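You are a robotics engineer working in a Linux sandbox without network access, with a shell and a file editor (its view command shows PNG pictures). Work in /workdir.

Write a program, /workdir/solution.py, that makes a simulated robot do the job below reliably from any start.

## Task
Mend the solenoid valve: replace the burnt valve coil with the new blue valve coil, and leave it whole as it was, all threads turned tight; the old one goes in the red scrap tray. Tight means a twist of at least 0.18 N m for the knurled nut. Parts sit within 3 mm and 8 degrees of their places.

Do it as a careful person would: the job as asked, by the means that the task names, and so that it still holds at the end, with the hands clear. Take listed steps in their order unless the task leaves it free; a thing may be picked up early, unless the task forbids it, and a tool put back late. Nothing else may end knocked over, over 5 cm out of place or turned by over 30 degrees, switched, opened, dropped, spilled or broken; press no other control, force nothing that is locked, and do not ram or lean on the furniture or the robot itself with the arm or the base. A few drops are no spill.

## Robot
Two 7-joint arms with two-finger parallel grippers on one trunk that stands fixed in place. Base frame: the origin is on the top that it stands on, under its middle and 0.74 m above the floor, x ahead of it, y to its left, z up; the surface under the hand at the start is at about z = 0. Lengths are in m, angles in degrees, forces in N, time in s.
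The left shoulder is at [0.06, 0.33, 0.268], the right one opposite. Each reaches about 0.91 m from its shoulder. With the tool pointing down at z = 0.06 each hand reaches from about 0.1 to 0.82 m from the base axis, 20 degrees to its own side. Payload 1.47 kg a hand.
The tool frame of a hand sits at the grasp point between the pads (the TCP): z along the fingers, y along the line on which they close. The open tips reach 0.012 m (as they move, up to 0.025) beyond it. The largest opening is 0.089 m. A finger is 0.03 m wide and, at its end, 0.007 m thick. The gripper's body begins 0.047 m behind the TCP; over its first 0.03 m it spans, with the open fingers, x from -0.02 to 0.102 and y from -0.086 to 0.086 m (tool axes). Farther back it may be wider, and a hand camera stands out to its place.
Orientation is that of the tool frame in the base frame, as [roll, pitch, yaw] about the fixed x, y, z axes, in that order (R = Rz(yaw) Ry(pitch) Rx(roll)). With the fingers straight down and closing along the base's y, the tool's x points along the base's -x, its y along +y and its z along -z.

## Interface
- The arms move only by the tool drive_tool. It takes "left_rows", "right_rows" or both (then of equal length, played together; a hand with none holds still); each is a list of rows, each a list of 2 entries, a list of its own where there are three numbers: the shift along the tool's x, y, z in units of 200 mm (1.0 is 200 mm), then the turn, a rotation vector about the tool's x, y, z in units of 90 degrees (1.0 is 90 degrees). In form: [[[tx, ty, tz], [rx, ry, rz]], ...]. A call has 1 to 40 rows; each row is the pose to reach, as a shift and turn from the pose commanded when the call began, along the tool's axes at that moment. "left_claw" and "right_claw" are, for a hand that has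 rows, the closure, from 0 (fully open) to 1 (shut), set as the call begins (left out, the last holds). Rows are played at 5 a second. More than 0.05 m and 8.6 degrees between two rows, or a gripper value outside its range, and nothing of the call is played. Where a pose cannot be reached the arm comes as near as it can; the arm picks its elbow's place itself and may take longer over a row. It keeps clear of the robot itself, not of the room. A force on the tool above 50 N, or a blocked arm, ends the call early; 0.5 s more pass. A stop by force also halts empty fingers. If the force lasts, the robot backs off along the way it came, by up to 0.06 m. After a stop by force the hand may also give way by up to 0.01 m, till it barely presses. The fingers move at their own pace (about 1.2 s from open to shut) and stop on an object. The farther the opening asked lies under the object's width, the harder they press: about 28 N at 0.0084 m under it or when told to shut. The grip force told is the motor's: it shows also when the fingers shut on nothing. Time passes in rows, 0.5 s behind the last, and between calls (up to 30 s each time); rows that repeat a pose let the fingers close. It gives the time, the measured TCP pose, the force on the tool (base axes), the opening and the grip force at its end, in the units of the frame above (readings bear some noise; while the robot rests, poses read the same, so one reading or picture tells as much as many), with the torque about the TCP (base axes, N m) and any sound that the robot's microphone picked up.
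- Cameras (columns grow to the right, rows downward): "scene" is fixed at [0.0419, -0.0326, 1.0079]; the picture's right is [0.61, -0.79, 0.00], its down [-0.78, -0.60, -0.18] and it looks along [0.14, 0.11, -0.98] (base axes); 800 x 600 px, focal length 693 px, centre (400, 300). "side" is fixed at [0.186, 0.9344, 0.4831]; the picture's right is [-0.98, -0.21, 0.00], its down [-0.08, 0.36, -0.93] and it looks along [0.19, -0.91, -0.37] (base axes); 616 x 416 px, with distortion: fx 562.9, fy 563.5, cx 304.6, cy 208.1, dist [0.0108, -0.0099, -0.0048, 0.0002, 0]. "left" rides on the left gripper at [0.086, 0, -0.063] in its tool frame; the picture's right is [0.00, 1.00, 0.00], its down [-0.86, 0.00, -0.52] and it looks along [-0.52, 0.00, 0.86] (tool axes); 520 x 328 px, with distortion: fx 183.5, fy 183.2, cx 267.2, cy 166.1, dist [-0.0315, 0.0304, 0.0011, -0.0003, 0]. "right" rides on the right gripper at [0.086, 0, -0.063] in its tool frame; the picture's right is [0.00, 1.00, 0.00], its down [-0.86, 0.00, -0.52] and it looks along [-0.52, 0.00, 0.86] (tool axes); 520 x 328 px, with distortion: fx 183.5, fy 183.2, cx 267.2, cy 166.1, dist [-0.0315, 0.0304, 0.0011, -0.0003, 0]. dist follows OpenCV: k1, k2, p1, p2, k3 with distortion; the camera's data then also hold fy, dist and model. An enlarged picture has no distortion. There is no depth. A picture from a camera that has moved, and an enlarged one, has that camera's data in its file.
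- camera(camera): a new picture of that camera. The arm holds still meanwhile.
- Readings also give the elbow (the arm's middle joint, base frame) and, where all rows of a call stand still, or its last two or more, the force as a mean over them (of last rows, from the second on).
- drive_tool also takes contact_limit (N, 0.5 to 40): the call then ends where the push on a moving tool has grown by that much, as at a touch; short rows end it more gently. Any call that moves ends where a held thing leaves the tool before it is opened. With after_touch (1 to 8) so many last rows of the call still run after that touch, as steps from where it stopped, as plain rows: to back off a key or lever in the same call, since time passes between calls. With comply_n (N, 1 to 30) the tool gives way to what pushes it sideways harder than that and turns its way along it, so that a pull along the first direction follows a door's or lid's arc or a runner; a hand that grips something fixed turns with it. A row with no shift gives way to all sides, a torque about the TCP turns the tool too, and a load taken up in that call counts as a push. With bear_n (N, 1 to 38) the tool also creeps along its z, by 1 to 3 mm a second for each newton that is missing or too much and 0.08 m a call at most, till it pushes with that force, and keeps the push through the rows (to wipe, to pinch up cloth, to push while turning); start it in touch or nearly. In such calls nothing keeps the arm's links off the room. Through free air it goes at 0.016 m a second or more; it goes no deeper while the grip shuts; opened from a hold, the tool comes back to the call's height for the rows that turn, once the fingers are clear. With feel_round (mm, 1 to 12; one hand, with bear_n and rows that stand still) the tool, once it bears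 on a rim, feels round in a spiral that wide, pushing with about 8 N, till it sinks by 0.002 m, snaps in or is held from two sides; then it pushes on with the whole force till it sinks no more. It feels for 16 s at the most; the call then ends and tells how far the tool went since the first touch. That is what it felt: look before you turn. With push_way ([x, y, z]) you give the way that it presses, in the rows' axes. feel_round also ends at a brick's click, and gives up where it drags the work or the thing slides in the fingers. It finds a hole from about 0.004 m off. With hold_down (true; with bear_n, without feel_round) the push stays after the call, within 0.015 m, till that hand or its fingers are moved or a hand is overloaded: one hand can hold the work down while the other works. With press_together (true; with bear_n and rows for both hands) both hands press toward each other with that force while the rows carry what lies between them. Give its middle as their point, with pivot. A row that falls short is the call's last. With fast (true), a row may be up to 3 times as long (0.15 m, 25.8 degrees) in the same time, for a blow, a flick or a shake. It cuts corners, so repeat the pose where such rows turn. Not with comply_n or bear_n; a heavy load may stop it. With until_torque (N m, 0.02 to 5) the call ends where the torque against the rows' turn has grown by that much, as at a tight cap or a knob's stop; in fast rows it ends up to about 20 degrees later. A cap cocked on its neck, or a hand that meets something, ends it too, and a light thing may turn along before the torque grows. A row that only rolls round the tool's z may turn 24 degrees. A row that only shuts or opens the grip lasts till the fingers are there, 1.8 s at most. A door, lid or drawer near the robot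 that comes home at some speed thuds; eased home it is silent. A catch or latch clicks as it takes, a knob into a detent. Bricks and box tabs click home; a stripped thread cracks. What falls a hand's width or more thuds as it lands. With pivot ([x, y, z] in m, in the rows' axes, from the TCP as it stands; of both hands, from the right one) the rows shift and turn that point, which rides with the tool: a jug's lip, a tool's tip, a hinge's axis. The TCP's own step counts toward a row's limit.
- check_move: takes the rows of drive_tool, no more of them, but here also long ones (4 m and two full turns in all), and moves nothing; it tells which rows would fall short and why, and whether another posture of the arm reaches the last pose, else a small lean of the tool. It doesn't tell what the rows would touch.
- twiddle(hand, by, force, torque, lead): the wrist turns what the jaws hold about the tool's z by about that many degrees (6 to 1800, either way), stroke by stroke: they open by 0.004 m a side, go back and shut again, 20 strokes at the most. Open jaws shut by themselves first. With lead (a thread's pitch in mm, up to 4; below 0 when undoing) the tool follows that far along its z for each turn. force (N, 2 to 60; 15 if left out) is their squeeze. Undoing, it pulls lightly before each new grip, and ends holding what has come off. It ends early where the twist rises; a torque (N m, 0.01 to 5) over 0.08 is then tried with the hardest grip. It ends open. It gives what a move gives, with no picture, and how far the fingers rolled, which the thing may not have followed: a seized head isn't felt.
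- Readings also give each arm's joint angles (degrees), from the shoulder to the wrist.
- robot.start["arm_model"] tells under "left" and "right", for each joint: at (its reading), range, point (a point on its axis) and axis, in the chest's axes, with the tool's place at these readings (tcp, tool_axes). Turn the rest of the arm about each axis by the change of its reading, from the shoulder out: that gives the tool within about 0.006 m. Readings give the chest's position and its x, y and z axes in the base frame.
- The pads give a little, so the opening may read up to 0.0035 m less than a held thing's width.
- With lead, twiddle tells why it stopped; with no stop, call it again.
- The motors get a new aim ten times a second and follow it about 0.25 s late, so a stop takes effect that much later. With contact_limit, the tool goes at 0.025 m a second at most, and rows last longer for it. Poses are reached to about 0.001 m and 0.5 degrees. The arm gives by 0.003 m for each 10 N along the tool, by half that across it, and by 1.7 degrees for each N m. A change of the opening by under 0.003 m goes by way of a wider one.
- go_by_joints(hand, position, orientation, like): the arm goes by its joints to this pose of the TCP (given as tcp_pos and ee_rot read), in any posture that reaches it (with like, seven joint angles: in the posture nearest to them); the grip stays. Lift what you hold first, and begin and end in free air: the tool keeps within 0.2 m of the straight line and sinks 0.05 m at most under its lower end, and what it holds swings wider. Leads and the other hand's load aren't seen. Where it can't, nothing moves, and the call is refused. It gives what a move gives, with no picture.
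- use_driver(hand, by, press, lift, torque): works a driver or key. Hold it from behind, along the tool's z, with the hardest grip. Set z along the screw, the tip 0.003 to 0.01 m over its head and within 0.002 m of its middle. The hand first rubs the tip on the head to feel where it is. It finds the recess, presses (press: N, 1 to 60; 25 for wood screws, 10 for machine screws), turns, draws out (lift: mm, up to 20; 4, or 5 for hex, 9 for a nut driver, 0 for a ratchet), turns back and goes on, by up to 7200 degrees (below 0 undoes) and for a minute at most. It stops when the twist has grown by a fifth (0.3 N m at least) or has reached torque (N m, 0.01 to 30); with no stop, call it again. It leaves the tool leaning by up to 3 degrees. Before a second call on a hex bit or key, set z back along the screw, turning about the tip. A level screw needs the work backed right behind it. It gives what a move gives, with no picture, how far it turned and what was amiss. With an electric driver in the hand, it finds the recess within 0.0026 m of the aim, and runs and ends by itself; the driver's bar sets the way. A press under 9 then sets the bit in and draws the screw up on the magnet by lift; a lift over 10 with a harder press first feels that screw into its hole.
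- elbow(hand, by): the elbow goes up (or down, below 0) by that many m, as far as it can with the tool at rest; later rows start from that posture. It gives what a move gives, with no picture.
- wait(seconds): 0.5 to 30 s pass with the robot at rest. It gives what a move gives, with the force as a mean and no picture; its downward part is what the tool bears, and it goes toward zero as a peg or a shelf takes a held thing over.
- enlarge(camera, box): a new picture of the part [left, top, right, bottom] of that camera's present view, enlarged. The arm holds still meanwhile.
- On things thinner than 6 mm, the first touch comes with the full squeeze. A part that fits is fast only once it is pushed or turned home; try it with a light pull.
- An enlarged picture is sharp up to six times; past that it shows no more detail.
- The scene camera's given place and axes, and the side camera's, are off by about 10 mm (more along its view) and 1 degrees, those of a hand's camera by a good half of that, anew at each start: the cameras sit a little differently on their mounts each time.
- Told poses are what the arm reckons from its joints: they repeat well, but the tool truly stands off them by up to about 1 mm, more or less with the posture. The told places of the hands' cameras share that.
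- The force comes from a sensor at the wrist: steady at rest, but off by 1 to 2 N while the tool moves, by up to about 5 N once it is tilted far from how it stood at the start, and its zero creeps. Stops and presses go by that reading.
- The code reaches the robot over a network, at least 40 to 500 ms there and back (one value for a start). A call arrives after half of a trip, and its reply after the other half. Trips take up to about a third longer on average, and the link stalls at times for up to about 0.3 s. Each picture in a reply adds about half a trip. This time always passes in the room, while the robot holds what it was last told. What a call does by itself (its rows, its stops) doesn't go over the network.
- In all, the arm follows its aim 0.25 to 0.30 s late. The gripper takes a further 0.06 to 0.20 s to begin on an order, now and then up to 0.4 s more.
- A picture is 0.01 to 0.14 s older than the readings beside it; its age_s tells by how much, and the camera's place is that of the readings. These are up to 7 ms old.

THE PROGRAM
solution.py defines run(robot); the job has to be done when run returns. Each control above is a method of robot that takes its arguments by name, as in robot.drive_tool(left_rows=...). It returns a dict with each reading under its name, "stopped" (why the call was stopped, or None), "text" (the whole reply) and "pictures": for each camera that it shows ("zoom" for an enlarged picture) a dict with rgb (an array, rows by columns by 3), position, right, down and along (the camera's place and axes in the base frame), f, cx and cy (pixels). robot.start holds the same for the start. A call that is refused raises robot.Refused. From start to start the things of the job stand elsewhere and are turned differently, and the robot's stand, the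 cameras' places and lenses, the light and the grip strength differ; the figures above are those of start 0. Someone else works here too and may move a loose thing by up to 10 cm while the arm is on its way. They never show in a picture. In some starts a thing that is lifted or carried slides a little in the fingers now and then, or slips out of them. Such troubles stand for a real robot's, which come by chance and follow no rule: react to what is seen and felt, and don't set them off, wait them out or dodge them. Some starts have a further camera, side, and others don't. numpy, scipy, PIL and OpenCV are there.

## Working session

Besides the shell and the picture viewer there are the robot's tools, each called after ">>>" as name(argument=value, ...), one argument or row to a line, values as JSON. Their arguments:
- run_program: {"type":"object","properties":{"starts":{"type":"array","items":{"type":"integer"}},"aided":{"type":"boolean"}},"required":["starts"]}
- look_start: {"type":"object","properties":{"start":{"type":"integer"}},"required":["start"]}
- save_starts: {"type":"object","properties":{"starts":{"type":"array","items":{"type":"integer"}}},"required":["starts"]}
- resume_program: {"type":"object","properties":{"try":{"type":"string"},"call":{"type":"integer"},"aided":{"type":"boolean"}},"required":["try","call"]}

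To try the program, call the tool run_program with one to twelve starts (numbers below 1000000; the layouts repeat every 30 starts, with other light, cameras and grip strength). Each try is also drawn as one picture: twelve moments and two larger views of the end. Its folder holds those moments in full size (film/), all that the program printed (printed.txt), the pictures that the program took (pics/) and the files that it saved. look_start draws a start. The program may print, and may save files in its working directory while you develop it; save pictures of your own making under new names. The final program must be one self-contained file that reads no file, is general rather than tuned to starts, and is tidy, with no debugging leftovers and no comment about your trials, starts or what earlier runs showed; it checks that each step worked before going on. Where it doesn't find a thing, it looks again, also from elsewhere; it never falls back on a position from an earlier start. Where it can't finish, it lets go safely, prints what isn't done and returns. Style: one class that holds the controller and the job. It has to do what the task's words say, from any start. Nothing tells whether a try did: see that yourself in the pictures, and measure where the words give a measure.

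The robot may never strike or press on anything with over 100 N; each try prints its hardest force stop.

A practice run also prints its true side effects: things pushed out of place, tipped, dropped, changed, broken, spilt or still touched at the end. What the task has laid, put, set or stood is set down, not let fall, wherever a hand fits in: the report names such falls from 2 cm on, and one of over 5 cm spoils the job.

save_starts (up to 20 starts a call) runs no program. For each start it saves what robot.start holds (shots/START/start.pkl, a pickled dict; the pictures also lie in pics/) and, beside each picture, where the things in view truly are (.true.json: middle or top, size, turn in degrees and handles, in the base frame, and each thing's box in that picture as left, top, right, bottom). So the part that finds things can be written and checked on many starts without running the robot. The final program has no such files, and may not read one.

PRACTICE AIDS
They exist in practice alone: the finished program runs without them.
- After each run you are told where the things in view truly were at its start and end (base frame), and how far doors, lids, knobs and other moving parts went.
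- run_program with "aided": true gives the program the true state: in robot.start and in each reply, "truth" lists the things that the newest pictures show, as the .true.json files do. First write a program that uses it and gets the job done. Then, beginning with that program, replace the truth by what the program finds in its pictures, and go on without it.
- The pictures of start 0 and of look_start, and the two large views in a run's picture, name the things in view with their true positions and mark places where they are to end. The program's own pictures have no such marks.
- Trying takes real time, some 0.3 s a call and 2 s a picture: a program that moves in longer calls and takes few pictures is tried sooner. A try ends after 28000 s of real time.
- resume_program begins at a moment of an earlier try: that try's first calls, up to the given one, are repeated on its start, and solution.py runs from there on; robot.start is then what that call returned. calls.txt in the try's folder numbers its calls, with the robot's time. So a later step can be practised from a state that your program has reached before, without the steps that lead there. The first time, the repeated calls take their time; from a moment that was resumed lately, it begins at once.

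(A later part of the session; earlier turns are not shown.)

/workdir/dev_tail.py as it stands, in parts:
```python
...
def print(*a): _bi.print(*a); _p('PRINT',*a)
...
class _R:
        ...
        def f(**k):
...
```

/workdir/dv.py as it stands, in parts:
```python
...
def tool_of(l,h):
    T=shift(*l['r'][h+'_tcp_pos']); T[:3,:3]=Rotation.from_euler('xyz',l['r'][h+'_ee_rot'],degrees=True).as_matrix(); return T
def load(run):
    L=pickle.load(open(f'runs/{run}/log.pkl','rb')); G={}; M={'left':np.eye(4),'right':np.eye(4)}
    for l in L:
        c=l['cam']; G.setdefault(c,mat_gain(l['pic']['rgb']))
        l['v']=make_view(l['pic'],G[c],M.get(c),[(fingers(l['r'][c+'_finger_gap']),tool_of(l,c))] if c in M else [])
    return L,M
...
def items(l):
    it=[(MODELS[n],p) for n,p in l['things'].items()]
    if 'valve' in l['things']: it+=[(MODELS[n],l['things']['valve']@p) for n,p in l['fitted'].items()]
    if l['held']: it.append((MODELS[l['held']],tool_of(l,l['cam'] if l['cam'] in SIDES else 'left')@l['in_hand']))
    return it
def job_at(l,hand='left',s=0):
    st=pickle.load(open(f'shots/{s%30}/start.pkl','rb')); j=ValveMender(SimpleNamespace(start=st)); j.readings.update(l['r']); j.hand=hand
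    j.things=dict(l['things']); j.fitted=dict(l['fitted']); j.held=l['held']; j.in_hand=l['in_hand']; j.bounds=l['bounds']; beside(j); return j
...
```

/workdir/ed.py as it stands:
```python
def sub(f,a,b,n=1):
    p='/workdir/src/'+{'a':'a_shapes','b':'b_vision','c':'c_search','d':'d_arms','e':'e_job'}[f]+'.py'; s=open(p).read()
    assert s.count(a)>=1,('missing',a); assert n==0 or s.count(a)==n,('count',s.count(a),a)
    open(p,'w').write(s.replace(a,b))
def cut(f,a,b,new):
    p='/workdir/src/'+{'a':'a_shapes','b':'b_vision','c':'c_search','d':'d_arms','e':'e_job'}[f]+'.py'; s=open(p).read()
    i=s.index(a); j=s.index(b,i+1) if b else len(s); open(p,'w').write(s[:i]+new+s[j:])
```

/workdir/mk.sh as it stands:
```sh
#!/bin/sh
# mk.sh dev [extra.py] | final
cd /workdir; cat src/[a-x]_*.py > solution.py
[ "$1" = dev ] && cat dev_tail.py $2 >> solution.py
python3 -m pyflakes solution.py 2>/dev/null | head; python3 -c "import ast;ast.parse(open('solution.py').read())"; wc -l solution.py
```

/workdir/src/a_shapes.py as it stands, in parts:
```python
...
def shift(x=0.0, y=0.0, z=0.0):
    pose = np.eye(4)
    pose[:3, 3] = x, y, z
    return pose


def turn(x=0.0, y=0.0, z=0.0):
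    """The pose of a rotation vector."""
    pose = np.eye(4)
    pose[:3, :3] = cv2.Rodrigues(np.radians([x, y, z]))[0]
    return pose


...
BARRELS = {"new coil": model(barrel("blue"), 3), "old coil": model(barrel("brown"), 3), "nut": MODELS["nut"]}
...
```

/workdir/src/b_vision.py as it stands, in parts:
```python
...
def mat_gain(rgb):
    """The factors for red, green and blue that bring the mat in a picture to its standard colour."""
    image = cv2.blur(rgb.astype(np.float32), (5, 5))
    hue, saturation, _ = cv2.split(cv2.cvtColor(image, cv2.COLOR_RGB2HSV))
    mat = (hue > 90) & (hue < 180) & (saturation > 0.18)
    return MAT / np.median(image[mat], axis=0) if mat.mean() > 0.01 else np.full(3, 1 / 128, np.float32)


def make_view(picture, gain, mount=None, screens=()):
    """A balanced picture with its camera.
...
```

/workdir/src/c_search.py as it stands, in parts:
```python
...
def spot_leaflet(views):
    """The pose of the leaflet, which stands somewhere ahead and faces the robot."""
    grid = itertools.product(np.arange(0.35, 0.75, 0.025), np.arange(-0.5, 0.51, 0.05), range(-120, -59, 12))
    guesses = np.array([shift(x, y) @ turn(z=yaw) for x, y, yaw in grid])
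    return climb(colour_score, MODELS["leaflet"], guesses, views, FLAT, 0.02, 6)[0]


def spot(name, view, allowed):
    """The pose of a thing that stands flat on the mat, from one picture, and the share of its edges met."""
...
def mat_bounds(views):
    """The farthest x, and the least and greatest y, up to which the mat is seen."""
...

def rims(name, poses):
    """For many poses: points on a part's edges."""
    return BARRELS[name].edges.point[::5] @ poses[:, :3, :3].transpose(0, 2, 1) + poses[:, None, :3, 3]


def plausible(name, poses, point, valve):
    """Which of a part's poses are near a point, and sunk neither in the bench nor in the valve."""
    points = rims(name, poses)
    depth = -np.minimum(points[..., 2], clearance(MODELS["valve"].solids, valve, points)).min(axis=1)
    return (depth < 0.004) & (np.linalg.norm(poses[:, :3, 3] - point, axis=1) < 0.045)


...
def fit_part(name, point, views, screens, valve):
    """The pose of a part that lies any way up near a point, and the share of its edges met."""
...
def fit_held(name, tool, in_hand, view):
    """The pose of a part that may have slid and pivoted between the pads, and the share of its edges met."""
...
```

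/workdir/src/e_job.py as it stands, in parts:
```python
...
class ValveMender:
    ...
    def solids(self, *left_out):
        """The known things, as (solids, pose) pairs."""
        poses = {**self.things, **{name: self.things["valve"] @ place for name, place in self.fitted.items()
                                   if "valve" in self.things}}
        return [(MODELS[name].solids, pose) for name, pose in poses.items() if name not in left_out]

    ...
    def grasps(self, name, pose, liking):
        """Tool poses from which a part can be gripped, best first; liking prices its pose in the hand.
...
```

>>> run_program(
  starts=[98,102,107,93,101,99,95,96,97,104,110,112],
  aided=true,
)

```text
start 98: the program ran to its end; ended at 661 s after 209 calls; force stops 0; side effects: none; picture: runs/017_start98/film.png
truly, at the start (base frame, m): solenoid valve middle [0.314, -0.052, 0.049], turned -84.0 degrees; blue valve coil middle [0.243, 0.28, 0.024], turned -131.0 degrees; knurled nut middle [0.314, -0.052, 0.095], turned -84.0 degrees; burnt valve coil middle [0.31, -0.053, 0.069], turned -84.0 degrees; red scrap tray top [0.314, -0.232, 0.004], turned 71.0 degrees; valve leaflet middle [0.539, -0.067, 0.133], turned -95.0 degrees; red scrap tray middle [0.314, -0.232, 0.015], turned -109.0 degrees; spares board middle [0.221, 0.212, 0.005], turned -89.0 degrees
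truly, at the end (base frame, m): solenoid valve middle [0.313, -0.051, 0.049], turned -84.0 degrees; blue valve coil middle [0.31, -0.052, 0.069], turned -84.0 degrees; knurled nut middle [0.313, -0.051, 0.095], turned 23.0 degrees; burnt valve coil middle [0.311, -0.231, 0.023], turned -89.0 degrees; red scrap tray top [0.314, -0.232, 0.004], turned 71.0 degrees; red scrap tray middle [0.314, -0.232, 0.015], turned -109.0 degrees; spares board middle [0.221, 0.212, 0.005], turned -89.0 degrees
The valve is mended.

start 102: the program ran to its end; ended at 706 s after 225 calls; force stops 0; side effects: none; picture: runs/017_start102/film.png
truly, at the start (base frame, m): solenoid valve middle [0.191, 0.077, 0.049], turned -45.0 degrees; blue valve coil middle [0.217, 0.262, 0.029], turned 6.0 degrees; knurled nut middle [0.191, 0.077, 0.095], turned -45.0 degrees; burnt valve coil middle [0.189, 0.074, 0.069], turned -45.0 degrees; red scrap tray top [0.236, -0.108, 0.004], turned 79.0 degrees; valve leaflet middle [0.513, -0.067, 0.133], turned -84.0 degrees; spares board middle [0.255, 0.25, 0.005], turned -115.0 degrees; red scrap tray middle [0.236, -0.108, 0.015], turned -101.0 degrees
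truly, at the end (base frame, m): solenoid valve middle [0.191, 0.077, 0.049], turned -45.0 degrees; blue valve coil middle [0.189, 0.075, 0.069], turned -45.0 degrees; knurled nut middle [0.191, 0.077, 0.095], turned 138.0 degrees; burnt valve coil middle [0.233, -0.105, 0.023], turned -30.0 degrees; red scrap tray top [0.236, -0.108, 0.004], turned 79.0 degrees; spares board middle [0.255, 0.25, 0.005], turned -115.0 degrees
The valve is mended.

start 107: the program ran to its end; ended at 633 s after 225 calls; force stops 0; side effects: none; picture: runs/017_start107/film.png
truly, at the start (base frame, m): solenoid valve middle [0.273, 0.066, 0.049], turned -68.0 degrees; blue valve coil middle [0.207, 0.221, 0.019], turned -170.0 degrees; knurled nut middle [0.273, 0.066, 0.095], turned -68.0 degrees; burnt valve coil middle [0.27, 0.064, 0.069], turned -68.0 degrees; red scrap tray top [0.3, -0.167, 0.004], turned 103.0 degrees; red scrap tray middle [0.3, -0.167, 0.015], turned -77.0 degrees; spares board middle [0.328, 0.265, 0.005], turned -124.0 degrees; valve leaflet middle [0.599, 0.053, 0.133], turned -89.0 degrees
truly, at the end (base frame, m): solenoid valve middle [0.273, 0.066, 0.049], turned -68.0 degrees; blue valve coil middle [0.27, 0.064, 0.069], turned -69.0 degrees; knurled nut middle [0.273, 0.066, 0.095], turned -125.0 degrees; burnt valve coil middle [0.293, -0.165, 0.023], turned -90.0 degrees; red scrap tray top [0.3, -0.167, 0.004], turned 103.0 degrees; spares board middle [0.328, 0.265, 0.005], turned -124.0 degrees
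The valve is mended.

start 93: the program ran to its end; ended at 659 s after 216 calls; force stops 0; side effects: none; picture: runs/017_start93/film.png
truly, at the start (base frame, m): solenoid valve middle [0.389, 0.174, 0.049], turned -82.0 degrees; blue valve coil middle [0.385, 0.45, 0.019], turned 75.0 degrees; knurled nut middle [0.389, 0.174, 0.095], turned -82.0 degrees; burnt valve coil middle [0.385, 0.173, 0.069], turned -82.0 degrees; red scrap tray top [0.344, -0.053, 0.004], turned 111.0 degrees; valve leaflet middle [0.589, 0.204, 0.133], turned -86.0 degrees; red scrap tray middle [0.344, -0.053, 0.015], turned -69.0 degrees; spares board middle [0.302, 0.423, 0.005], turned -99.0 degrees
truly, at the end (base frame, m): solenoid valve middle [0.389, 0.174, 0.049], turned -82.0 degrees; blue valve coil middle [0.386, 0.173, 0.069], turned -82.0 degrees; knurled nut middle [0.389, 0.174, 0.095], turned -112.0 degrees; burnt valve coil middle [0.34, -0.057, 0.023], turned -90.0 degrees; red scrap tray top [0.344, -0.053, 0.004], turned 111.0 degrees; spares board middle [0.302, 0.423, 0.005], turned -99.0 degrees; valve leaflet middle [0.589, 0.204, 0.133], turned -86.0 degrees; red scrap tray middle [0.344, -0.053, 0.015], turned -69.0 degrees
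The valve is mended.

start 101: the program ran to its end; ended at 610 s after 203 calls; force stops 0; side effects: none; picture: runs/017_start101/film.png
truly, at the start (base frame, m): solenoid valve middle [0.158, 0.04, 0.049], turned -114.0 degrees; blue valve coil middle [0.229, 0.215, 0.019], turned 71.0 degrees; knurled nut middle [0.158, 0.04, 0.095], turned -114.0 degrees; burnt valve coil middle [0.155, 0.042, 0.069], turned -114.0 degrees; red scrap tray top [0.281, -0.19, 0.004], turned 64.0 degrees; red scrap tray middle [0.281, -0.19, 0.015], turned -116.0 degrees; spares board middle [0.305, 0.199, 0.005], turned -96.0 degrees; valve leaflet middle [0.59, 0.146, 0.133], turned -97.0 degrees
truly, at the end (base frame, m): solenoid valve middle [0.158, 0.041, 0.049], turned -114.0 degrees; blue valve coil middle [0.154, 0.043, 0.069], turned -114.0 degrees; knurled nut middle [0.158, 0.041, 0.095], turned 146.0 degrees; burnt valve coil middle [0.28, -0.183, 0.023], turned -120.0 degrees; red scrap tray top [0.281, -0.19, 0.004], turned 64.0 degrees; spares board middle [0.305, 0.199, 0.005], turned -96.0 degrees; red scrap tray middle [0.281, -0.19, 0.015], turned -116.0 degrees
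The valve is mended.

start 99: the program did not end by itself; ended at 292 s after 96 calls; force stops 0; side effects: none; picture: runs/017_start99/film.png
truly, at the start (base frame, m): solenoid valve middle [0.244, 0.196, 0.049], turned -107.0 degrees; blue valve coil middle [0.209, 0.403, 0.029], turned -175.0 degrees; knurled nut middle [0.244, 0.196, 0.095], turned -107.0 degrees; burnt valve coil middle [0.24, 0.197, 0.069], turned -107.0 degrees; valve leaflet middle [0.508, 0.246, 0.133], turned -92.0 degrees; spares board middle [0.267, 0.387, 0.005], turned -66.0 degrees; red scrap tray middle [0.225, -0.053, 0.015], turned -73.0 degrees
truly, at the end (base frame, m): solenoid valve middle [0.244, 0.196, 0.049], turned -107.0 degrees; blue valve coil middle [0.209, 0.403, 0.029], turned -175.0 degrees; knurled nut middle [0.34, 0.095, 0.008], turned -160.0 degrees; burnt valve coil middle [0.222, -0.051, 0.023], turned -120.0 degrees; red scrap tray top [0.225, -0.054, 0.004], turned 107.0 degrees; spares board middle [0.267, 0.387, 0.005], turned -66.0 degrees; valve leaflet middle [0.508, 0.246, 0.133], turned -92.0 degrees

start 95: the program did not end by itself; ended at 302 s after 94 calls; force stops 0; side effects: none; picture: runs/017_start95/film.png
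truly, at the start (base frame, m): solenoid valve middle [0.34, 0.129, 0.049], turned -96.0 degrees; blue valve coil middle [0.225, 0.037, 0.019], turned -167.0 degrees; knurled nut middle [0.34, 0.129, 0.095], turned -96.0 degrees; burnt valve coil middle [0.336, 0.129, 0.069], turned -96.0 degrees; red scrap tray top [0.276, -0.147, 0.004], turned 73.0 degrees; valve leaflet middle [0.548, 0.145, 0.133], turned -95.0 degrees; spares board middle [0.268, 0.313, 0.005], turned -83.0 degrees; red scrap tray middle [0.276, -0.147, 0.015], turned -107.0 degrees
truly, at the end (base frame, m): solenoid valve middle [0.339, 0.129, 0.049], turned -96.0 degrees; blue valve coil middle [0.225, 0.037, 0.019], turned -167.0 degrees; knurled nut middle [0.319, -0.011, 0.008], turned -152.0 degrees; burnt valve coil middle [0.272, -0.148, 0.023], turned -116.0 degrees; red scrap tray top [0.276, -0.147, 0.004], turned 73.0 degrees; red scrap tray middle [0.276, -0.147, 0.015], turned -107.0 degrees; spares board middle [0.268, 0.313, 0.005], turned -83.0 degrees; valve leaflet middle [0.548, 0.145, 0.133], turned -95.0 degrees

start 96: the program ran to its end; ended at 669 s after 211 calls; force stops 0; side effects: none; picture: runs/017_start96/film.png
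truly, at the start (base frame, m): solenoid valve middle [0.34, 0.192, 0.049], turned -112.0 degrees; blue valve coil middle [0.185, 0.157, 0.019], turned 48.0 degrees; knurled nut middle [0.34, 0.192, 0.095], turned -112.0 degrees; burnt valve coil middle [0.337, 0.193, 0.069], turned -112.0 degrees; red scrap tray top [0.256, -0.05, 0.004], turned 58.0 degrees; valve leaflet middle [0.562, 0.093, 0.133], turned -89.0 degrees; spares board middle [0.262, 0.409, 0.005], turned -107.0 degrees; red scrap tray middle [0.256, -0.05, 0.015], turned -122.0 degrees
truly, at the end (base frame, m): solenoid valve middle [0.34, 0.193, 0.049], turned -112.0 degrees; blue valve coil middle [0.337, 0.194, 0.069], turned -112.0 degrees; knurled nut middle [0.34, 0.193, 0.095], turned -19.0 degrees; burnt valve coil middle [0.252, -0.048, 0.023], turned -120.0 degrees; red scrap tray top [0.256, -0.05, 0.004], turned 58.0 degrees; spares board middle [0.262, 0.409, 0.005], turned -107.0 degrees; red scrap tray middle [0.256, -0.05, 0.015], turned -122.0 degrees
The valve is mended.

start 97: the program ran to its end; ended at 613 s after 208 calls; force stops 0; side effects: none; picture: runs/017_start97/film.png
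truly, at the start (base frame, m): solenoid valve middle [0.24, 0.194, 0.049], turned -117.0 degrees; blue valve coil middle [0.359, 0.441, 0.024], turned 152.0 degrees; knurled nut middle [0.24, 0.194, 0.095], turned -117.0 degrees; burnt valve coil middle [0.236, 0.196, 0.069], turned -117.0 degrees; red scrap tray top [0.259, -0.017, 0.004], turned 121.0 degrees; spares board middle [0.307, 0.379, 0.005], turned -88.0 degrees; red scrap tray middle [0.259, -0.017, 0.015], turned -59.0 degrees; valve leaflet middle [0.558, 0.312, 0.133], turned -76.0 degrees
truly, at the end (base frame, m): solenoid valve middle [0.239, 0.194, 0.049], turned -117.0 degrees; blue valve coil middle [0.236, 0.196, 0.069], turned -116.0 degrees; knurled nut middle [0.239, 0.194, 0.095], turned 156.0 degrees; burnt valve coil middle [0.254, -0.015, 0.023], turned -120.0 degrees; red scrap tray top [0.259, -0.017, 0.004], turned 121.0 degrees; spares board middle [0.307, 0.379, 0.005], turned -88.0 degrees; valve leaflet middle [0.558, 0.312, 0.133], turned -76.0 degrees
The valve is mended.

start 104: the program did not end by itself; ended at 293 s after 96 calls; force stops 0; side effects: none; picture: runs/017_start104/film.png
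truly, at the start (base frame, m): solenoid valve middle [0.317, 0.029, 0.049], turned -120.0 degrees; blue valve coil middle [0.309, 0.253, 0.024], turned -26.0 degrees; knurled nut middle [0.317, 0.029, 0.095], turned -120.0 degrees; burnt valve coil middle [0.313, 0.031, 0.069], turned -120.0 degrees; red scrap tray top [0.246, -0.215, 0.004], turned 106.0 degrees; valve leaflet middle [0.521, -0.056, 0.133], turned -91.0 degrees; red scrap tray middle [0.246, -0.215, 0.015], turned -74.0 degrees; spares board middle [0.227, 0.236, 0.005], turned -112.0 degrees
truly, at the end (base frame, m): solenoid valve middle [0.317, 0.029, 0.049], turned -120.0 degrees; blue valve coil middle [0.309, 0.253, 0.024], turned -26.0 degrees; knurled nut middle [0.2, 0.089, 0.008], turned 18.0 degrees; burnt valve coil middle [0.243, -0.213, 0.023], turned -120.0 degrees; red scrap tray top [0.246, -0.215, 0.004], turned 106.0 degrees; spares board middle [0.227, 0.236, 0.005], turned -112.0 degrees; valve leaflet middle [0.521, -0.056, 0.133], turned -91.0 degrees; red scrap tray middle [0.246, -0.215, 0.015], turned -74.0 degrees

start 110: the program ran to its end; ended at 602 s after 210 calls; force stops 0; side effects: none; picture: runs/017_start110/film.png
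truly, at the start (base frame, m): solenoid valve middle [0.287, -0.017, 0.049], turned -93.0 degrees; blue valve coil middle [0.262, 0.225, 0.024], turned 154.0 degrees; knurled nut middle [0.287, -0.017, 0.095], turned -93.0 degrees; burnt valve coil middle [0.283, -0.017, 0.069], turned -93.0 degrees; red scrap tray top [0.338, -0.233, 0.004], turned 73.0 degrees; valve leaflet middle [0.56, -0.027, 0.133], turned -91.0 degrees; red scrap tray middle [0.338, -0.233, 0.015], turned -107.0 degrees; spares board middle [0.276, 0.158, 0.005], turned -90.0 degrees
truly, at the end (base frame, m): solenoid valve middle [0.287, -0.016, 0.049], turned -93.0 degrees; blue valve coil middle [0.283, -0.016, 0.069], turned -93.0 degrees; knurled nut middle [0.287, -0.016, 0.095], turned -38.0 degrees; burnt valve coil middle [0.334, -0.237, 0.023], turned -90.0 degrees; red scrap tray top [0.338, -0.233, 0.004], turned 73.0 degrees; red scrap tray middle [0.338, -0.233, 0.015], turned -107.0 degrees
The valve is mended.

start 112: the program ran to its end; ended at 713 s after 232 calls; force stops 0; side effects: none; picture: runs/017_start112/film.png
truly, at the start (base frame, m): solenoid valve middle [0.184, 0.165, 0.049], turned -53.0 degrees; blue valve coil middle [0.338, 0.351, 0.025], turned -41.0 degrees; knurled nut middle [0.184, 0.165, 0.095], turned -53.0 degrees; burnt valve coil middle [0.181, 0.162, 0.069], turned -53.0 degrees; red scrap tray top [0.276, -0.113, 0.004], turned 61.0 degrees; spares board middle [0.275, 0.363, 0.005], turned -93.0 degrees; valve leaflet middle [0.59, 0.174, 0.133], turned -99.0 degrees; red scrap tray middle [0.276, -0.113, 0.015], turned -119.0 degrees
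truly, at the end (base frame, m): solenoid valve middle [0.183, 0.165, 0.049], turned -52.0 degrees; blue valve coil middle [0.181, 0.163, 0.069], turned -52.0 degrees; knurled nut middle [0.183, 0.165, 0.095], turned 12.0 degrees; burnt valve coil middle [0.271, -0.11, 0.023], turned -105.0 degrees; red scrap tray top [0.276, -0.113, 0.004], turned 61.0 degrees; spares board middle [0.275, 0.363, 0.005], turned -93.0 degrees; red scrap tray middle [0.276, -0.113, 0.015], turned -119.0 degrees
fit_nut: the nut isn't in the fingers
The valve is mended.
```

```bash
cd /workdir; for s in 99 95 104; do ls runs/017_start$s | tr '\n' ' '; tail -4 runs/017_start$s/out.txt | cut -c1-200; tail -2 runs/017_start$s/calls.txt; cat runs/017_start$s/printed.txt; done; grep -h "^cpu" runs/017*/out.txt; grep -A12 "inspect new" runs/017_start98/out.txt | cut -c1-140 | head -20; free -m
```

```text
calls.txt film film.png out.txt pics printed.txt solution.py             > go_by l  t286 <223.1 385.9 118.8 y-119.8 l25.3v> F [0.2, -0.1, -0.6] Tz 0.0 g88.8 q [-30, -33, -3, 165, 10, 71, -158]
            pic 40 left
            > go_by l  t292 <177.5 462.4 160.1 y120.2 l0.1v> F [-0.1, -0.1, -0.2] Tz 0.02 g88.8 q [-49, -67, 0, 174, 0, 73, 71]
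            pic 41 left
95 291.9 s go_by_joints
96 292.0 s enlarge
calls.txt film film.png out.txt pics printed.txt solution.py             > go_by l  t296 <235.5 80.9 109.5 y80.0 l0.2v> F [-0.2, 0.2, -0.4] Tz 0.0 g88.7 q [52, -21, 3, 160, 2, 42, 134]
            pic 39 left
            > go_by l  t302 <191.3 27.6 109.9 y-160.0 l0.0v> F [-0.2, 0.1, 0.1] Tz 0.01 g88.7 q [67, -16, -1, 155, 0, 41, -93]
            pic 40 left
93 301.5 s go_by_joints
94 301.6 s enlarge
calls.txt film film.png out.txt pics printed.txt solution.py             > go_by l  t287 <291.7 285.2 109.2 y99.9 l0.1v> F [-0.2, -0.4, -0.3] Tz -0.01 g88.8 q [10, -40, 2, 172, 1, 48, 110]
            pic 40 left
            > go_by l  t293 <267.5 220.2 109.3 y-140.0 l0.1v> F [-0.2, 0.0, -0.2] Tz -0.01 g88.8 q [29, -40, -1, 172, -1, 48, -111]
            pic 41 left
95 292.6 s go_by_joints
96 292.7 s enlarge
cpu 42.973504014999996
cpu 45.225291068000004
cpu 45.818877599000004
cpu 44.214353269
cpu 56.123516318
cpu 55.860649027
cpu 44.051345295000004
cpu 42.912032489
cpu 42.537975379
          inspect new coil [244.9 278.8  20. ]
            > go_by l  t311 <281.8 265.5 110.2 y-19.7 l0.1v> F [0.4, -1.0, 0.1] Tz 0.01 g88.9 q [16, -42, 0, 172, 0, 49, -4]
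            pic 38 left
            > go_by l  t322 <246.3 277.1 119.0 y119.9 l25.0v> F [0.1, -0.3, 0.9] Tz 0.02 g88.9 q [30, -29, 0, 162, -13, 69, 157]
            pic 39 left
            > go_by l  t328 <199.8 201.0 159.8 y-120.1 l0.2v> F [0.3, -1.0, 0.4] Tz 0.01 g88.9 q [43, -62, 0, 172, 0, 70, -77]
            pic 40 left
            ~ fit_part new coil (<245.0 278.1 24.2 y-129.5 l20.8>,0.9525) TRUE [243, 280, 24] y-131 t21
           = inspect <245.0 278.1 24.2 y-129.5 l20.8> 
         = find <245.0 278.1 24.2 y-129.5 l20.8> 
        grip new coil <245.0 278.1 24.2 y-129.5 l20.8> .
          grasps new coil <245.0 278.1 24.2 y-129.5 l20.8> .
           = grasps (<247.4 280.8 36.7 y138.6 l15.7v>,<247.4 280.8 36.7 y-41.4 l15.7v>,<246.9 281.9 36.5 y154.0 l18.7v>,..62) 
               total        used        free      shared  buff/cache   available
Mem:            3984         338        3613          13         260        3645
Swap:              0           0           0
```

```bash
cd /workdir && cat > t20.py <<'E'
from dv import *
import tracemalloc,resource
def m(n,f):
    tracemalloc.start(); t=time.time(); r=f(); print(n,'peak MB %.0f'%(tracemalloc.get_traced_memory()[1]/1e6),'t %.1f'%(time.time()-t),'rss',resource.getrusage(0).ru_maxrss//1024); tracemalloc.stop(); return r
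print({k:len(v.edges.point) for k,v in BARRELS.items()})
for a in('73_38','73_150'):
    d=pickle.load(open(f'set/{a}.pkl','rb')); j=job_at(d['l'],d['hand'],d['s']); name=d['name']
    P,q=m('fit_part '+name,lambda:fit_part(name,d['p'],d['views'],j.solids(name),j.things['valve']))
    T=tool_of(d['l'],d['hand']); m('fit_held',lambda:fit_held(name,T,shift(z=0.02)@turn(x=180),d['views'][0]))
    m('grasps',lambda:j.grasps(name,P,lambda h:0))
st=pickle.load(open('shots/13/start.pkl','rb')); V=[make_view(p,mat_gain(p['rgb'])) for p in st['pictures'].values()]
m('leaflet',lambda:spot_leaflet(V)); m('spot',lambda:spot('valve',V[0],j.on_mat)); m('bounds',lambda:mat_bounds(V)); print(d['views'][0].image.shape)
E
python3 t20.py
```

```text
{'new coil': 2816, 'old coil': 2816, 'nut': 432}
fit_part new coil peak MB 1769 t 14.6 rss 1805
fit_held peak MB 16 t 2.3 rss 1805
grasps peak MB 2 t 3.3 rss 1805
fit_part nut peak MB 272 t 4.0 rss 1805
fit_held peak MB 29 t 1.6 rss 1805
grasps peak MB 2 t 3.3 rss 1805
leaflet peak MB 27 t 1.0 rss 1805
spot peak MB 19 t 0.3 rss 1805
bounds peak MB 7 t 0.0 rss 1805
(327, 520, 3)
```

```bash
cd /workdir && python3 - <<'E'
from ed import *
cut('c','def rims(','def plausible(','''def rims(name, poses):
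    """For many poses: a few points on a part's rims."""
    points = np.vstack([end[::len(end) // 8] for solid in BARRELS[name].solids for end in (solid.foot, solid.top)])
    return points @ poses[:, :3, :3].transpose(0, 2, 1) + poses[:, None, :3, 3]


''')
E
python3 t20.py | head -4; OMP_NUM_THREADS=1 python3 t14.py; ./mk.sh dev; grep -h "twidd.*'by': 90" runs/017*/out.txt | sed 's/.*STOP//'; grep -h "PRINT\|REFUSED" runs/017*/out.txt | cut -c1-90 | sed 's/^ *//' | sort | uniq -c
```

```text
{'new coil': 2816, 'old coil': 2816, 'nut': 432}
fit_part new coil peak MB 109 t 6.4 rss 229
fit_held peak MB 16 t 1.8 rss 229
grasps peak MB 2 t 3.2 rss 229
MISS 64_99 nut q0.00 off14 err9 dl4 tilt134 mat pen6.8
FALSE 65_103 nut q0.66 off91 err84 dl114 tilt0 valve pen1.7
pen 65_76 new coil q0.93 off20 err4 dl0 tilt0 nut pen5.0
FALSE 70_285 nut q0.59 off99 err102 dl171 tilt180 valve pen4.0
FALSE 73_156 nut q0.62 off21 err47 dl79 tilt47 valve pen3.9
FALSE 73_173 nut q0.55 off74 err69 dl126 tilt180 valve pen3.9
FALSE 75_169 nut q0.56 off208 err235 dl35 tilt90 valve pen3.4
FALSE 75_175 nut q0.62 off231 err235 dl13 tilt90 valve pen8.5
low 75_48 new coil q0.70 off9 err3 dl3 tilt90 mat pen0.6
low 75_78 new coil q0.79 off4 err4 dl0 tilt0 mat pen-0.5
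109 good 57 t 3.3591305509619755
1643 solution.py
 the twist at the wrist rose to the torque asked for fingers rolled: 1.0 strokes: 2
 the twist at the wrist rose to the torque asked for head pan, tilt: [16.1, 67.6] fingers rolled: 1.0 strokes: 2
 the twist at the wrist rose to the torque asked for fingers rolled: 1.0 strokes: 2
 the twist at the wrist rose to the torque asked for fingers rolled: 1.0 strokes: 2
 the twist at the wrist rose to the torque asked for fingers rolled: 1.0 strokes: 2
 the twist at the wrist rose to the torque asked for fingers rolled: 1.0 strokes: 2
 the twist at the wrist rose to the torque asked for fingers rolled: 1.0 strokes: 2
 the twist at the wrist rose to the torque asked for fingers rolled: 1.0 strokes: 2
 the twist at the wrist rose to the torque asked for fingers rolled: 20.0 strokes: 2
      9 PRINT The valve is mended.
      1 PRINT fit_nut: the nut isn't in the fingers
      6 REFUSED go_by_joints it found no way there; nothing moved {'hand': 'left', 'posi
```

>>> run_program(
  starts=[99,95,104,90,118,100,105,106,109,113,114,115],
  aided=true,
)

```text
start 99: the program ran to its end; ended at 607 s after 218 calls; force stops 0; side effects: none; picture: runs/018_start99/film.png
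truly, at the start (base frame, m): solenoid valve middle [0.244, 0.196, 0.049], turned -107.0 degrees; blue valve coil middle [0.209, 0.403, 0.029], turned -175.0 degrees; knurled nut middle [0.244, 0.196, 0.095], turned -107.0 degrees; burnt valve coil middle [0.24, 0.197, 0.069], turned -107.0 degrees; valve leaflet middle [0.508, 0.246, 0.133], turned -92.0 degrees; spares board middle [0.267, 0.387, 0.005], turned -66.0 degrees; red scrap tray middle [0.225, -0.053, 0.015], turned -73.0 degrees
truly, at the end (base frame, m): solenoid valve middle [0.244, 0.198, 0.049], turned -107.0 degrees; blue valve coil middle [0.241, 0.199, 0.069], turned -106.0 degrees; knurled nut middle [0.244, 0.198, 0.095], turned -121.0 degrees; burnt valve coil middle [0.221, -0.052, 0.023], turned -120.0 degrees; red scrap tray top [0.225, -0.053, 0.004], turned 107.0 degrees; spares board middle [0.267, 0.387, 0.005], turned -66.0 degrees; valve leaflet middle [0.508, 0.246, 0.133], turned -92.0 degrees
The valve is mended.

start 95: the program ran to its end; ended at 611 s after 202 calls; force stops 0; side effects: none; picture: runs/018_start95/film.png
truly, at the start (base frame, m): solenoid valve middle [0.34, 0.129, 0.049], turned -96.0 degrees; blue valve coil middle [0.225, 0.037, 0.019], turned -167.0 degrees; knurled nut middle [0.34, 0.129, 0.095], turned -96.0 degrees; burnt valve coil middle [0.336, 0.129, 0.069], turned -96.0 degrees; red scrap tray top [0.276, -0.147, 0.004], turned 73.0 degrees; valve leaflet middle [0.548, 0.145, 0.133], turned -95.0 degrees; spares board middle [0.268, 0.313, 0.005], turned -83.0 degrees; red scrap tray middle [0.276, -0.147, 0.015], turned -107.0 degrees
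truly, at the end (base frame, m): solenoid valve middle [0.338, 0.129, 0.049], turned -96.0 degrees; blue valve coil middle [0.335, 0.13, 0.069], turned -96.0 degrees; knurled nut middle [0.338, 0.129, 0.095], turned -149.0 degrees; burnt valve coil middle [0.272, -0.148, 0.023], turned -88.0 degrees; red scrap tray top [0.276, -0.147, 0.004], turned 73.0 degrees; spares board middle [0.268, 0.313, 0.005], turned -83.0 degrees; red scrap tray middle [0.276, -0.147, 0.015], turned -107.0 degrees
The valve is mended.

start 104: the program ran to its end; ended at 632 s after 225 calls; force stops 0; side effects: none; picture: runs/018_start104/film.png
truly, at the start (base frame, m): solenoid valve middle [0.317, 0.029, 0.049], turned -120.0 degrees; blue valve coil middle [0.309, 0.253, 0.024], turned -26.0 degrees; knurled nut middle [0.317, 0.029, 0.095], turned -120.0 degrees; burnt valve coil middle [0.313, 0.031, 0.069], turned -120.0 degrees; red scrap tray top [0.246, -0.215, 0.004], turned 106.0 degrees; valve leaflet middle [0.521, -0.056, 0.133], turned -91.0 degrees; red scrap tray middle [0.246, -0.215, 0.015], turned -74.0 degrees; spares board middle [0.227, 0.236, 0.005], turned -112.0 degrees
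truly, at the end (base frame, m): solenoid valve middle [0.317, 0.029, 0.049], turned -120.0 degrees; blue valve coil middle [0.314, 0.03, 0.069], turned -120.0 degrees; knurled nut middle [0.317, 0.029, 0.095], turned 36.0 degrees; burnt valve coil middle [0.243, -0.213, 0.023], turned -124.0 degrees; red scrap tray top [0.246, -0.215, 0.004], turned 106.0 degrees; spares board middle [0.227, 0.236, 0.005], turned -112.0 degrees; red scrap tray middle [0.246, -0.215, 0.015], turned -74.0 degrees
fit_new_coil: the new coil has moved
The valve is mended.

start 90: the program ran to its end; ended at 721 s after 228 calls; force stops 0; side effects: none; picture: runs/018_start90/film.png
truly, at the start (base frame, m): solenoid valve middle [0.186, 0.078, 0.049], turned -105.0 degrees; blue valve coil middle [0.311, 0.31, 0.018], turned 108.0 degrees; knurled nut middle [0.186, 0.078, 0.095], turned -105.0 degrees; burnt valve coil middle [0.182, 0.079, 0.069], turned -105.0 degrees; red scrap tray top [0.241, -0.117, 0.004], turned 95.0 degrees; valve leaflet middle [0.539, 0.079, 0.133], turned -82.0 degrees; red scrap tray middle [0.241, -0.117, 0.015], turned -85.0 degrees; spares board middle [0.233, 0.286, 0.005], turned -74.0 degrees
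truly, at the end (base frame, m): solenoid valve middle [0.186, 0.078, 0.049], turned -105.0 degrees; blue valve coil middle [0.183, 0.079, 0.069], turned -105.0 degrees; knurled nut middle [0.186, 0.078, 0.095], turned 133.0 degrees; burnt valve coil middle [0.244, -0.112, 0.023], turned -120.0 degrees; red scrap tray top [0.241, -0.117, 0.004], turned 95.0 degrees; spares board middle [0.233, 0.286, 0.005], turned -74.0 degrees
The valve is mended.

start 118: the program ran to its end; ended at 578 s after 205 calls; force stops 0; side effects: none; picture: runs/018_start118/film.png
truly, at the start (base frame, m): solenoid valve middle [0.236, 0.061, 0.049], turned -84.0 degrees; blue valve coil middle [0.297, 0.239, 0.024], turned -64.0 degrees; knurled nut middle [0.236, 0.061, 0.095], turned -84.0 degrees; burnt valve coil middle [0.232, 0.061, 0.069], turned -84.0 degrees; red scrap tray top [0.373, -0.182, 0.004], turned 112.0 degrees; valve leaflet middle [0.582, 0.155, 0.133], turned -86.0 degrees; red scrap tray middle [0.373, -0.182, 0.015], turned -68.0 degrees; spares board middle [0.363, 0.279, 0.005], turned -56.0 degrees
truly, at the end (base frame, m): solenoid valve middle [0.236, 0.061, 0.049], turned -84.0 degrees; blue valve coil middle [0.233, 0.061, 0.069], turned -85.0 degrees; knurled nut middle [0.236, 0.061, 0.095], turned 61.0 degrees; burnt valve coil middle [0.368, -0.184, 0.023], turned -90.0 degrees; red scrap tray top [0.373, -0.182, 0.004], turned 112.0 degrees; spares board middle [0.363, 0.279, 0.005], turned -56.0 degrees; red scrap tray middle [0.373, -0.182, 0.015], turned -68.0 degrees
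The valve is mended.

start 100: the program ran to its end; ended at 618 s after 205 calls; force stops 0; side effects: none; picture: runs/018_start100/film.png
truly, at the start (base frame, m): solenoid valve middle [0.185, 0.099, 0.049], turned -120.0 degrees; blue valve coil middle [0.343, 0.134, 0.019], turned 167.0 degrees; knurled nut middle [0.185, 0.099, 0.095], turned -120.0 degrees; burnt valve coil middle [0.182, 0.101, 0.069], turned -120.0 degrees; red scrap tray top [0.272, -0.109, 0.004], turned 102.0 degrees; valve leaflet middle [0.563, -0.01, 0.133], turned -82.0 degrees; spares board middle [0.257, 0.29, 0.005], turned -86.0 degrees; red scrap tray middle [0.272, -0.109, 0.015], turned -78.0 degrees
truly, at the end (base frame, m): solenoid valve middle [0.185, 0.1, 0.049], turned -120.0 degrees; blue valve coil middle [0.182, 0.102, 0.069], turned -121.0 degrees; knurled nut middle [0.185, 0.1, 0.095], turned 119.0 degrees; burnt valve coil middle [0.269, -0.107, 0.023], turned -116.0 degrees; red scrap tray top [0.272, -0.109, 0.004], turned 102.0 degrees; spares board middle [0.257, 0.29, 0.005], turned -86.0 degrees
The valve is mended.

start 105: the program ran to its end; ended at 587 s after 203 calls; force stops 0; side effects: none; picture: runs/018_start105/film.png
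truly, at the start (base frame, m): solenoid valve middle [0.269, 0.129, 0.049], turned -93.0 degrees; blue valve coil middle [0.226, 0.003, 0.019], turned 20.0 degrees; knurled nut middle [0.269, 0.129, 0.095], turned -93.0 degrees; burnt valve coil middle [0.265, 0.13, 0.069], turned -93.0 degrees; red scrap tray top [0.283, -0.131, 0.004], turned 83.0 degrees; red scrap tray middle [0.283, -0.131, 0.015], turned -97.0 degrees; valve leaflet middle [0.547, 0.18, 0.133], turned -90.0 degrees; spares board middle [0.222, 0.305, 0.005], turned -61.0 degrees
truly, at the end (base frame, m): solenoid valve middle [0.268, 0.131, 0.049], turned -94.0 degrees; blue valve coil middle [0.265, 0.131, 0.069], turned -94.0 degrees; knurled nut middle [0.268, 0.131, 0.095], turned 56.0 degrees; burnt valve coil middle [0.279, -0.133, 0.023], turned -86.0 degrees; red scrap tray top [0.283, -0.131, 0.004], turned 83.0 degrees; spares board middle [0.222, 0.305, 0.005], turned -61.0 degrees; valve leaflet middle [0.547, 0.18, 0.133], turned -90.0 degrees
The valve is mended.

start 106: the program ran to its end; ended at 615 s after 206 calls; force stops 0; side effects: none; picture: runs/018_start106/film.png
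truly, at the start (base frame, m): solenoid valve middle [0.263, 0.195, 0.049], turned -89.0 degrees; blue valve coil middle [0.234, 0.476, 0.019], turned 142.0 degrees; knurled nut middle [0.263, 0.195, 0.095], turned -89.0 degrees; burnt valve coil middle [0.26, 0.195, 0.069], turned -89.0 degrees; valve leaflet middle [0.51, 0.32, 0.133], turned -84.0 degrees; spares board middle [0.257, 0.357, 0.005], turned -115.0 degrees; red scrap tray middle [0.232, -0.045, 0.015], turned -83.0 degrees
truly, at the end (base frame, m): solenoid valve middle [0.263, 0.195, 0.049], turned -89.0 degrees; blue valve coil middle [0.26, 0.195, 0.069], turned -89.0 degrees; knurled nut middle [0.263, 0.195, 0.095], turned -157.0 degrees; burnt valve coil middle [0.227, -0.045, 0.023], turned -90.0 degrees; red scrap tray top [0.232, -0.045, 0.004], turned 97.0 degrees; valve leaflet middle [0.51, 0.32, 0.133], turned -84.0 degrees; spares board middle [0.257, 0.357, 0.005], turned -115.0 degrees
The valve is mended.

start 109: the program ran to its end; ended at 847 s after 315 calls; force stops 0; side effects: none; picture: runs/018_start109/film.png
truly, at the start (base frame, m): solenoid valve middle [0.283, 0.164, 0.049], turned -121.0 degrees; blue valve coil middle [0.371, 0.367, 0.019], turned -59.0 degrees; knurled nut middle [0.283, 0.164, 0.095], turned -121.0 degrees; burnt valve coil middle [0.279, 0.166, 0.069], turned -121.0 degrees; red scrap tray top [0.255, -0.024, 0.004], turned 85.0 degrees; valve leaflet middle [0.554, 0.085, 0.133], turned -83.0 degrees; red scrap tray middle [0.255, -0.024, 0.015], turned -95.0 degrees; spares board middle [0.322, 0.426, 0.005], turned -117.0 degrees
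truly, at the end (base frame, m): solenoid valve middle [0.282, 0.164, 0.049], turned -121.0 degrees; blue valve coil middle [0.279, 0.165, 0.069], turned -121.0 degrees; knurled nut middle [0.282, 0.164, 0.095], turned -113.0 degrees; burnt valve coil middle [0.25, -0.021, 0.023], turned -121.0 degrees; red scrap tray top [0.255, -0.024, 0.004], turned 85.0 degrees; spares board middle [0.319, 0.43, 0.005], turned -120.0 degrees
fit_new_coil: the new coil isn't in the fingers
fit_new_coil: the new coil isn't in the fingers
fit_new_coil: the new coil isn't in the fingers
The valve is mended.

start 113: the program ran to its end; ended at 636 s after 226 calls; force stops 0; side effects: none; picture: runs/018_start113/film.png
truly, at the start (base frame, m): solenoid valve middle [0.348, 0.144, 0.049], turned -100.0 degrees; blue valve coil middle [0.239, 0.043, 0.019], turned 178.0 degrees; knurled nut middle [0.348, 0.144, 0.095], turned -100.0 degrees; burnt valve coil middle [0.344, 0.145, 0.069], turned -100.0 degrees; red scrap tray top [0.279, -0.09, 0.004], turned 86.0 degrees; valve leaflet middle [0.548, 0.167, 0.133], turned -93.0 degrees; red scrap tray middle [0.279, -0.09, 0.015], turned -94.0 degrees; spares board middle [0.201, 0.317, 0.005], turned -55.0 degrees
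truly, at the end (base frame, m): solenoid valve middle [0.348, 0.144, 0.049], turned -100.0 degrees; blue valve coil middle [0.344, 0.146, 0.069], turned -100.0 degrees; knurled nut middle [0.348, 0.144, 0.095], turned -28.0 degrees; burnt valve coil middle [0.275, -0.088, 0.023], turned -120.0 degrees; red scrap tray top [0.279, -0.09, 0.004], turned 86.0 degrees; spares board middle [0.201, 0.317, 0.005], turned -55.0 degrees; valve leaflet middle [0.548, 0.167, 0.133], turned -93.0 degrees; red scrap tray middle [0.279, -0.09, 0.015], turned -94.0 degrees
fit_new_coil: the new coil has moved
The valve is mended.

start 114: the program ran to its end; ended at 641 s after 235 calls; force stops 0; side effects: none; picture: runs/018_start114/film.png
truly, at the start (base frame, m): solenoid valve middle [0.294, 0.053, 0.049], turned -126.0 degrees; blue valve coil middle [0.272, 0.197, 0.019], turned 177.0 degrees; knurled nut middle [0.294, 0.053, 0.095], turned -126.0 degrees; burnt valve coil middle [0.291, 0.056, 0.069], turned -126.0 degrees; red scrap tray top [0.253, -0.153, 0.004], turned 112.0 degrees; valve leaflet middle [0.499, 0.056, 0.133], turned -93.0 degrees; spares board middle [0.232, 0.318, 0.005], turned -112.0 degrees; red scrap tray middle [0.253, -0.153, 0.015], turned -68.0 degrees
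truly, at the end (base frame, m): solenoid valve middle [0.294, 0.054, 0.049], turned -126.0 degrees; blue valve coil middle [0.29, 0.056, 0.069], turned -126.0 degrees; knurled nut middle [0.294, 0.054, 0.095], turned -12.0 degrees; burnt valve coil middle [0.251, -0.143, 0.023], turned -117.0 degrees; red scrap tray top [0.253, -0.153, 0.004], turned 112.0 degrees; spares board middle [0.232, 0.318, 0.005], turned -112.0 degrees; red scrap tray middle [0.253, -0.153, 0.015], turned -68.0 degrees
fit_nut: the nut isn't in the fingers
The valve is mended.

start 115: the program ran to its end; ended at 991 s after 401 calls; force stops 0; side effects: none; picture: runs/018_start115/film.png
truly, at the start (base frame, m): solenoid valve middle [0.351, 0.094, 0.049], turned -96.0 degrees; blue valve coil middle [0.23, 0.14, 0.019], turned 142.0 degrees; knurled nut middle [0.351, 0.094, 0.095], turned -96.0 degrees; burnt valve coil middle [0.348, 0.094, 0.069], turned -96.0 degrees; red scrap tray top [0.225, -0.082, 0.004], turned 86.0 degrees; valve leaflet middle [0.568, 0.105, 0.133], turned -89.0 degrees; red scrap tray middle [0.225, -0.082, 0.015], turned -94.0 degrees; spares board middle [0.242, 0.313, 0.005], turned -100.0 degrees
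truly, at the end (base frame, m): solenoid valve middle [0.351, 0.094, 0.049], turned -95.0 degrees; blue valve coil middle [0.348, 0.094, 0.069], turned -97.0 degrees; knurled nut middle [0.351, 0.094, 0.095], turned 34.0 degrees; burnt valve coil middle [0.221, -0.075, 0.023], turned -120.0 degrees; red scrap tray top [0.225, -0.082, 0.004], turned 86.0 degrees; spares board middle [0.242, 0.313, 0.005], turned -100.0 degrees
scrap_old_coil: the old coil isn't in the fingers
fit_new_coil: the new coil isn't in the fingers
fit_new_coil: the new coil didn't come to rest where it should
fit_new_coil: the new coil isn't in the fingers
fit_new_coil: the new coil isn't in the fingers
fit_new_coil: the new coil isn't in the fingers
fit_new_coil: a move fell short: out of reach
The valve is mended.
```

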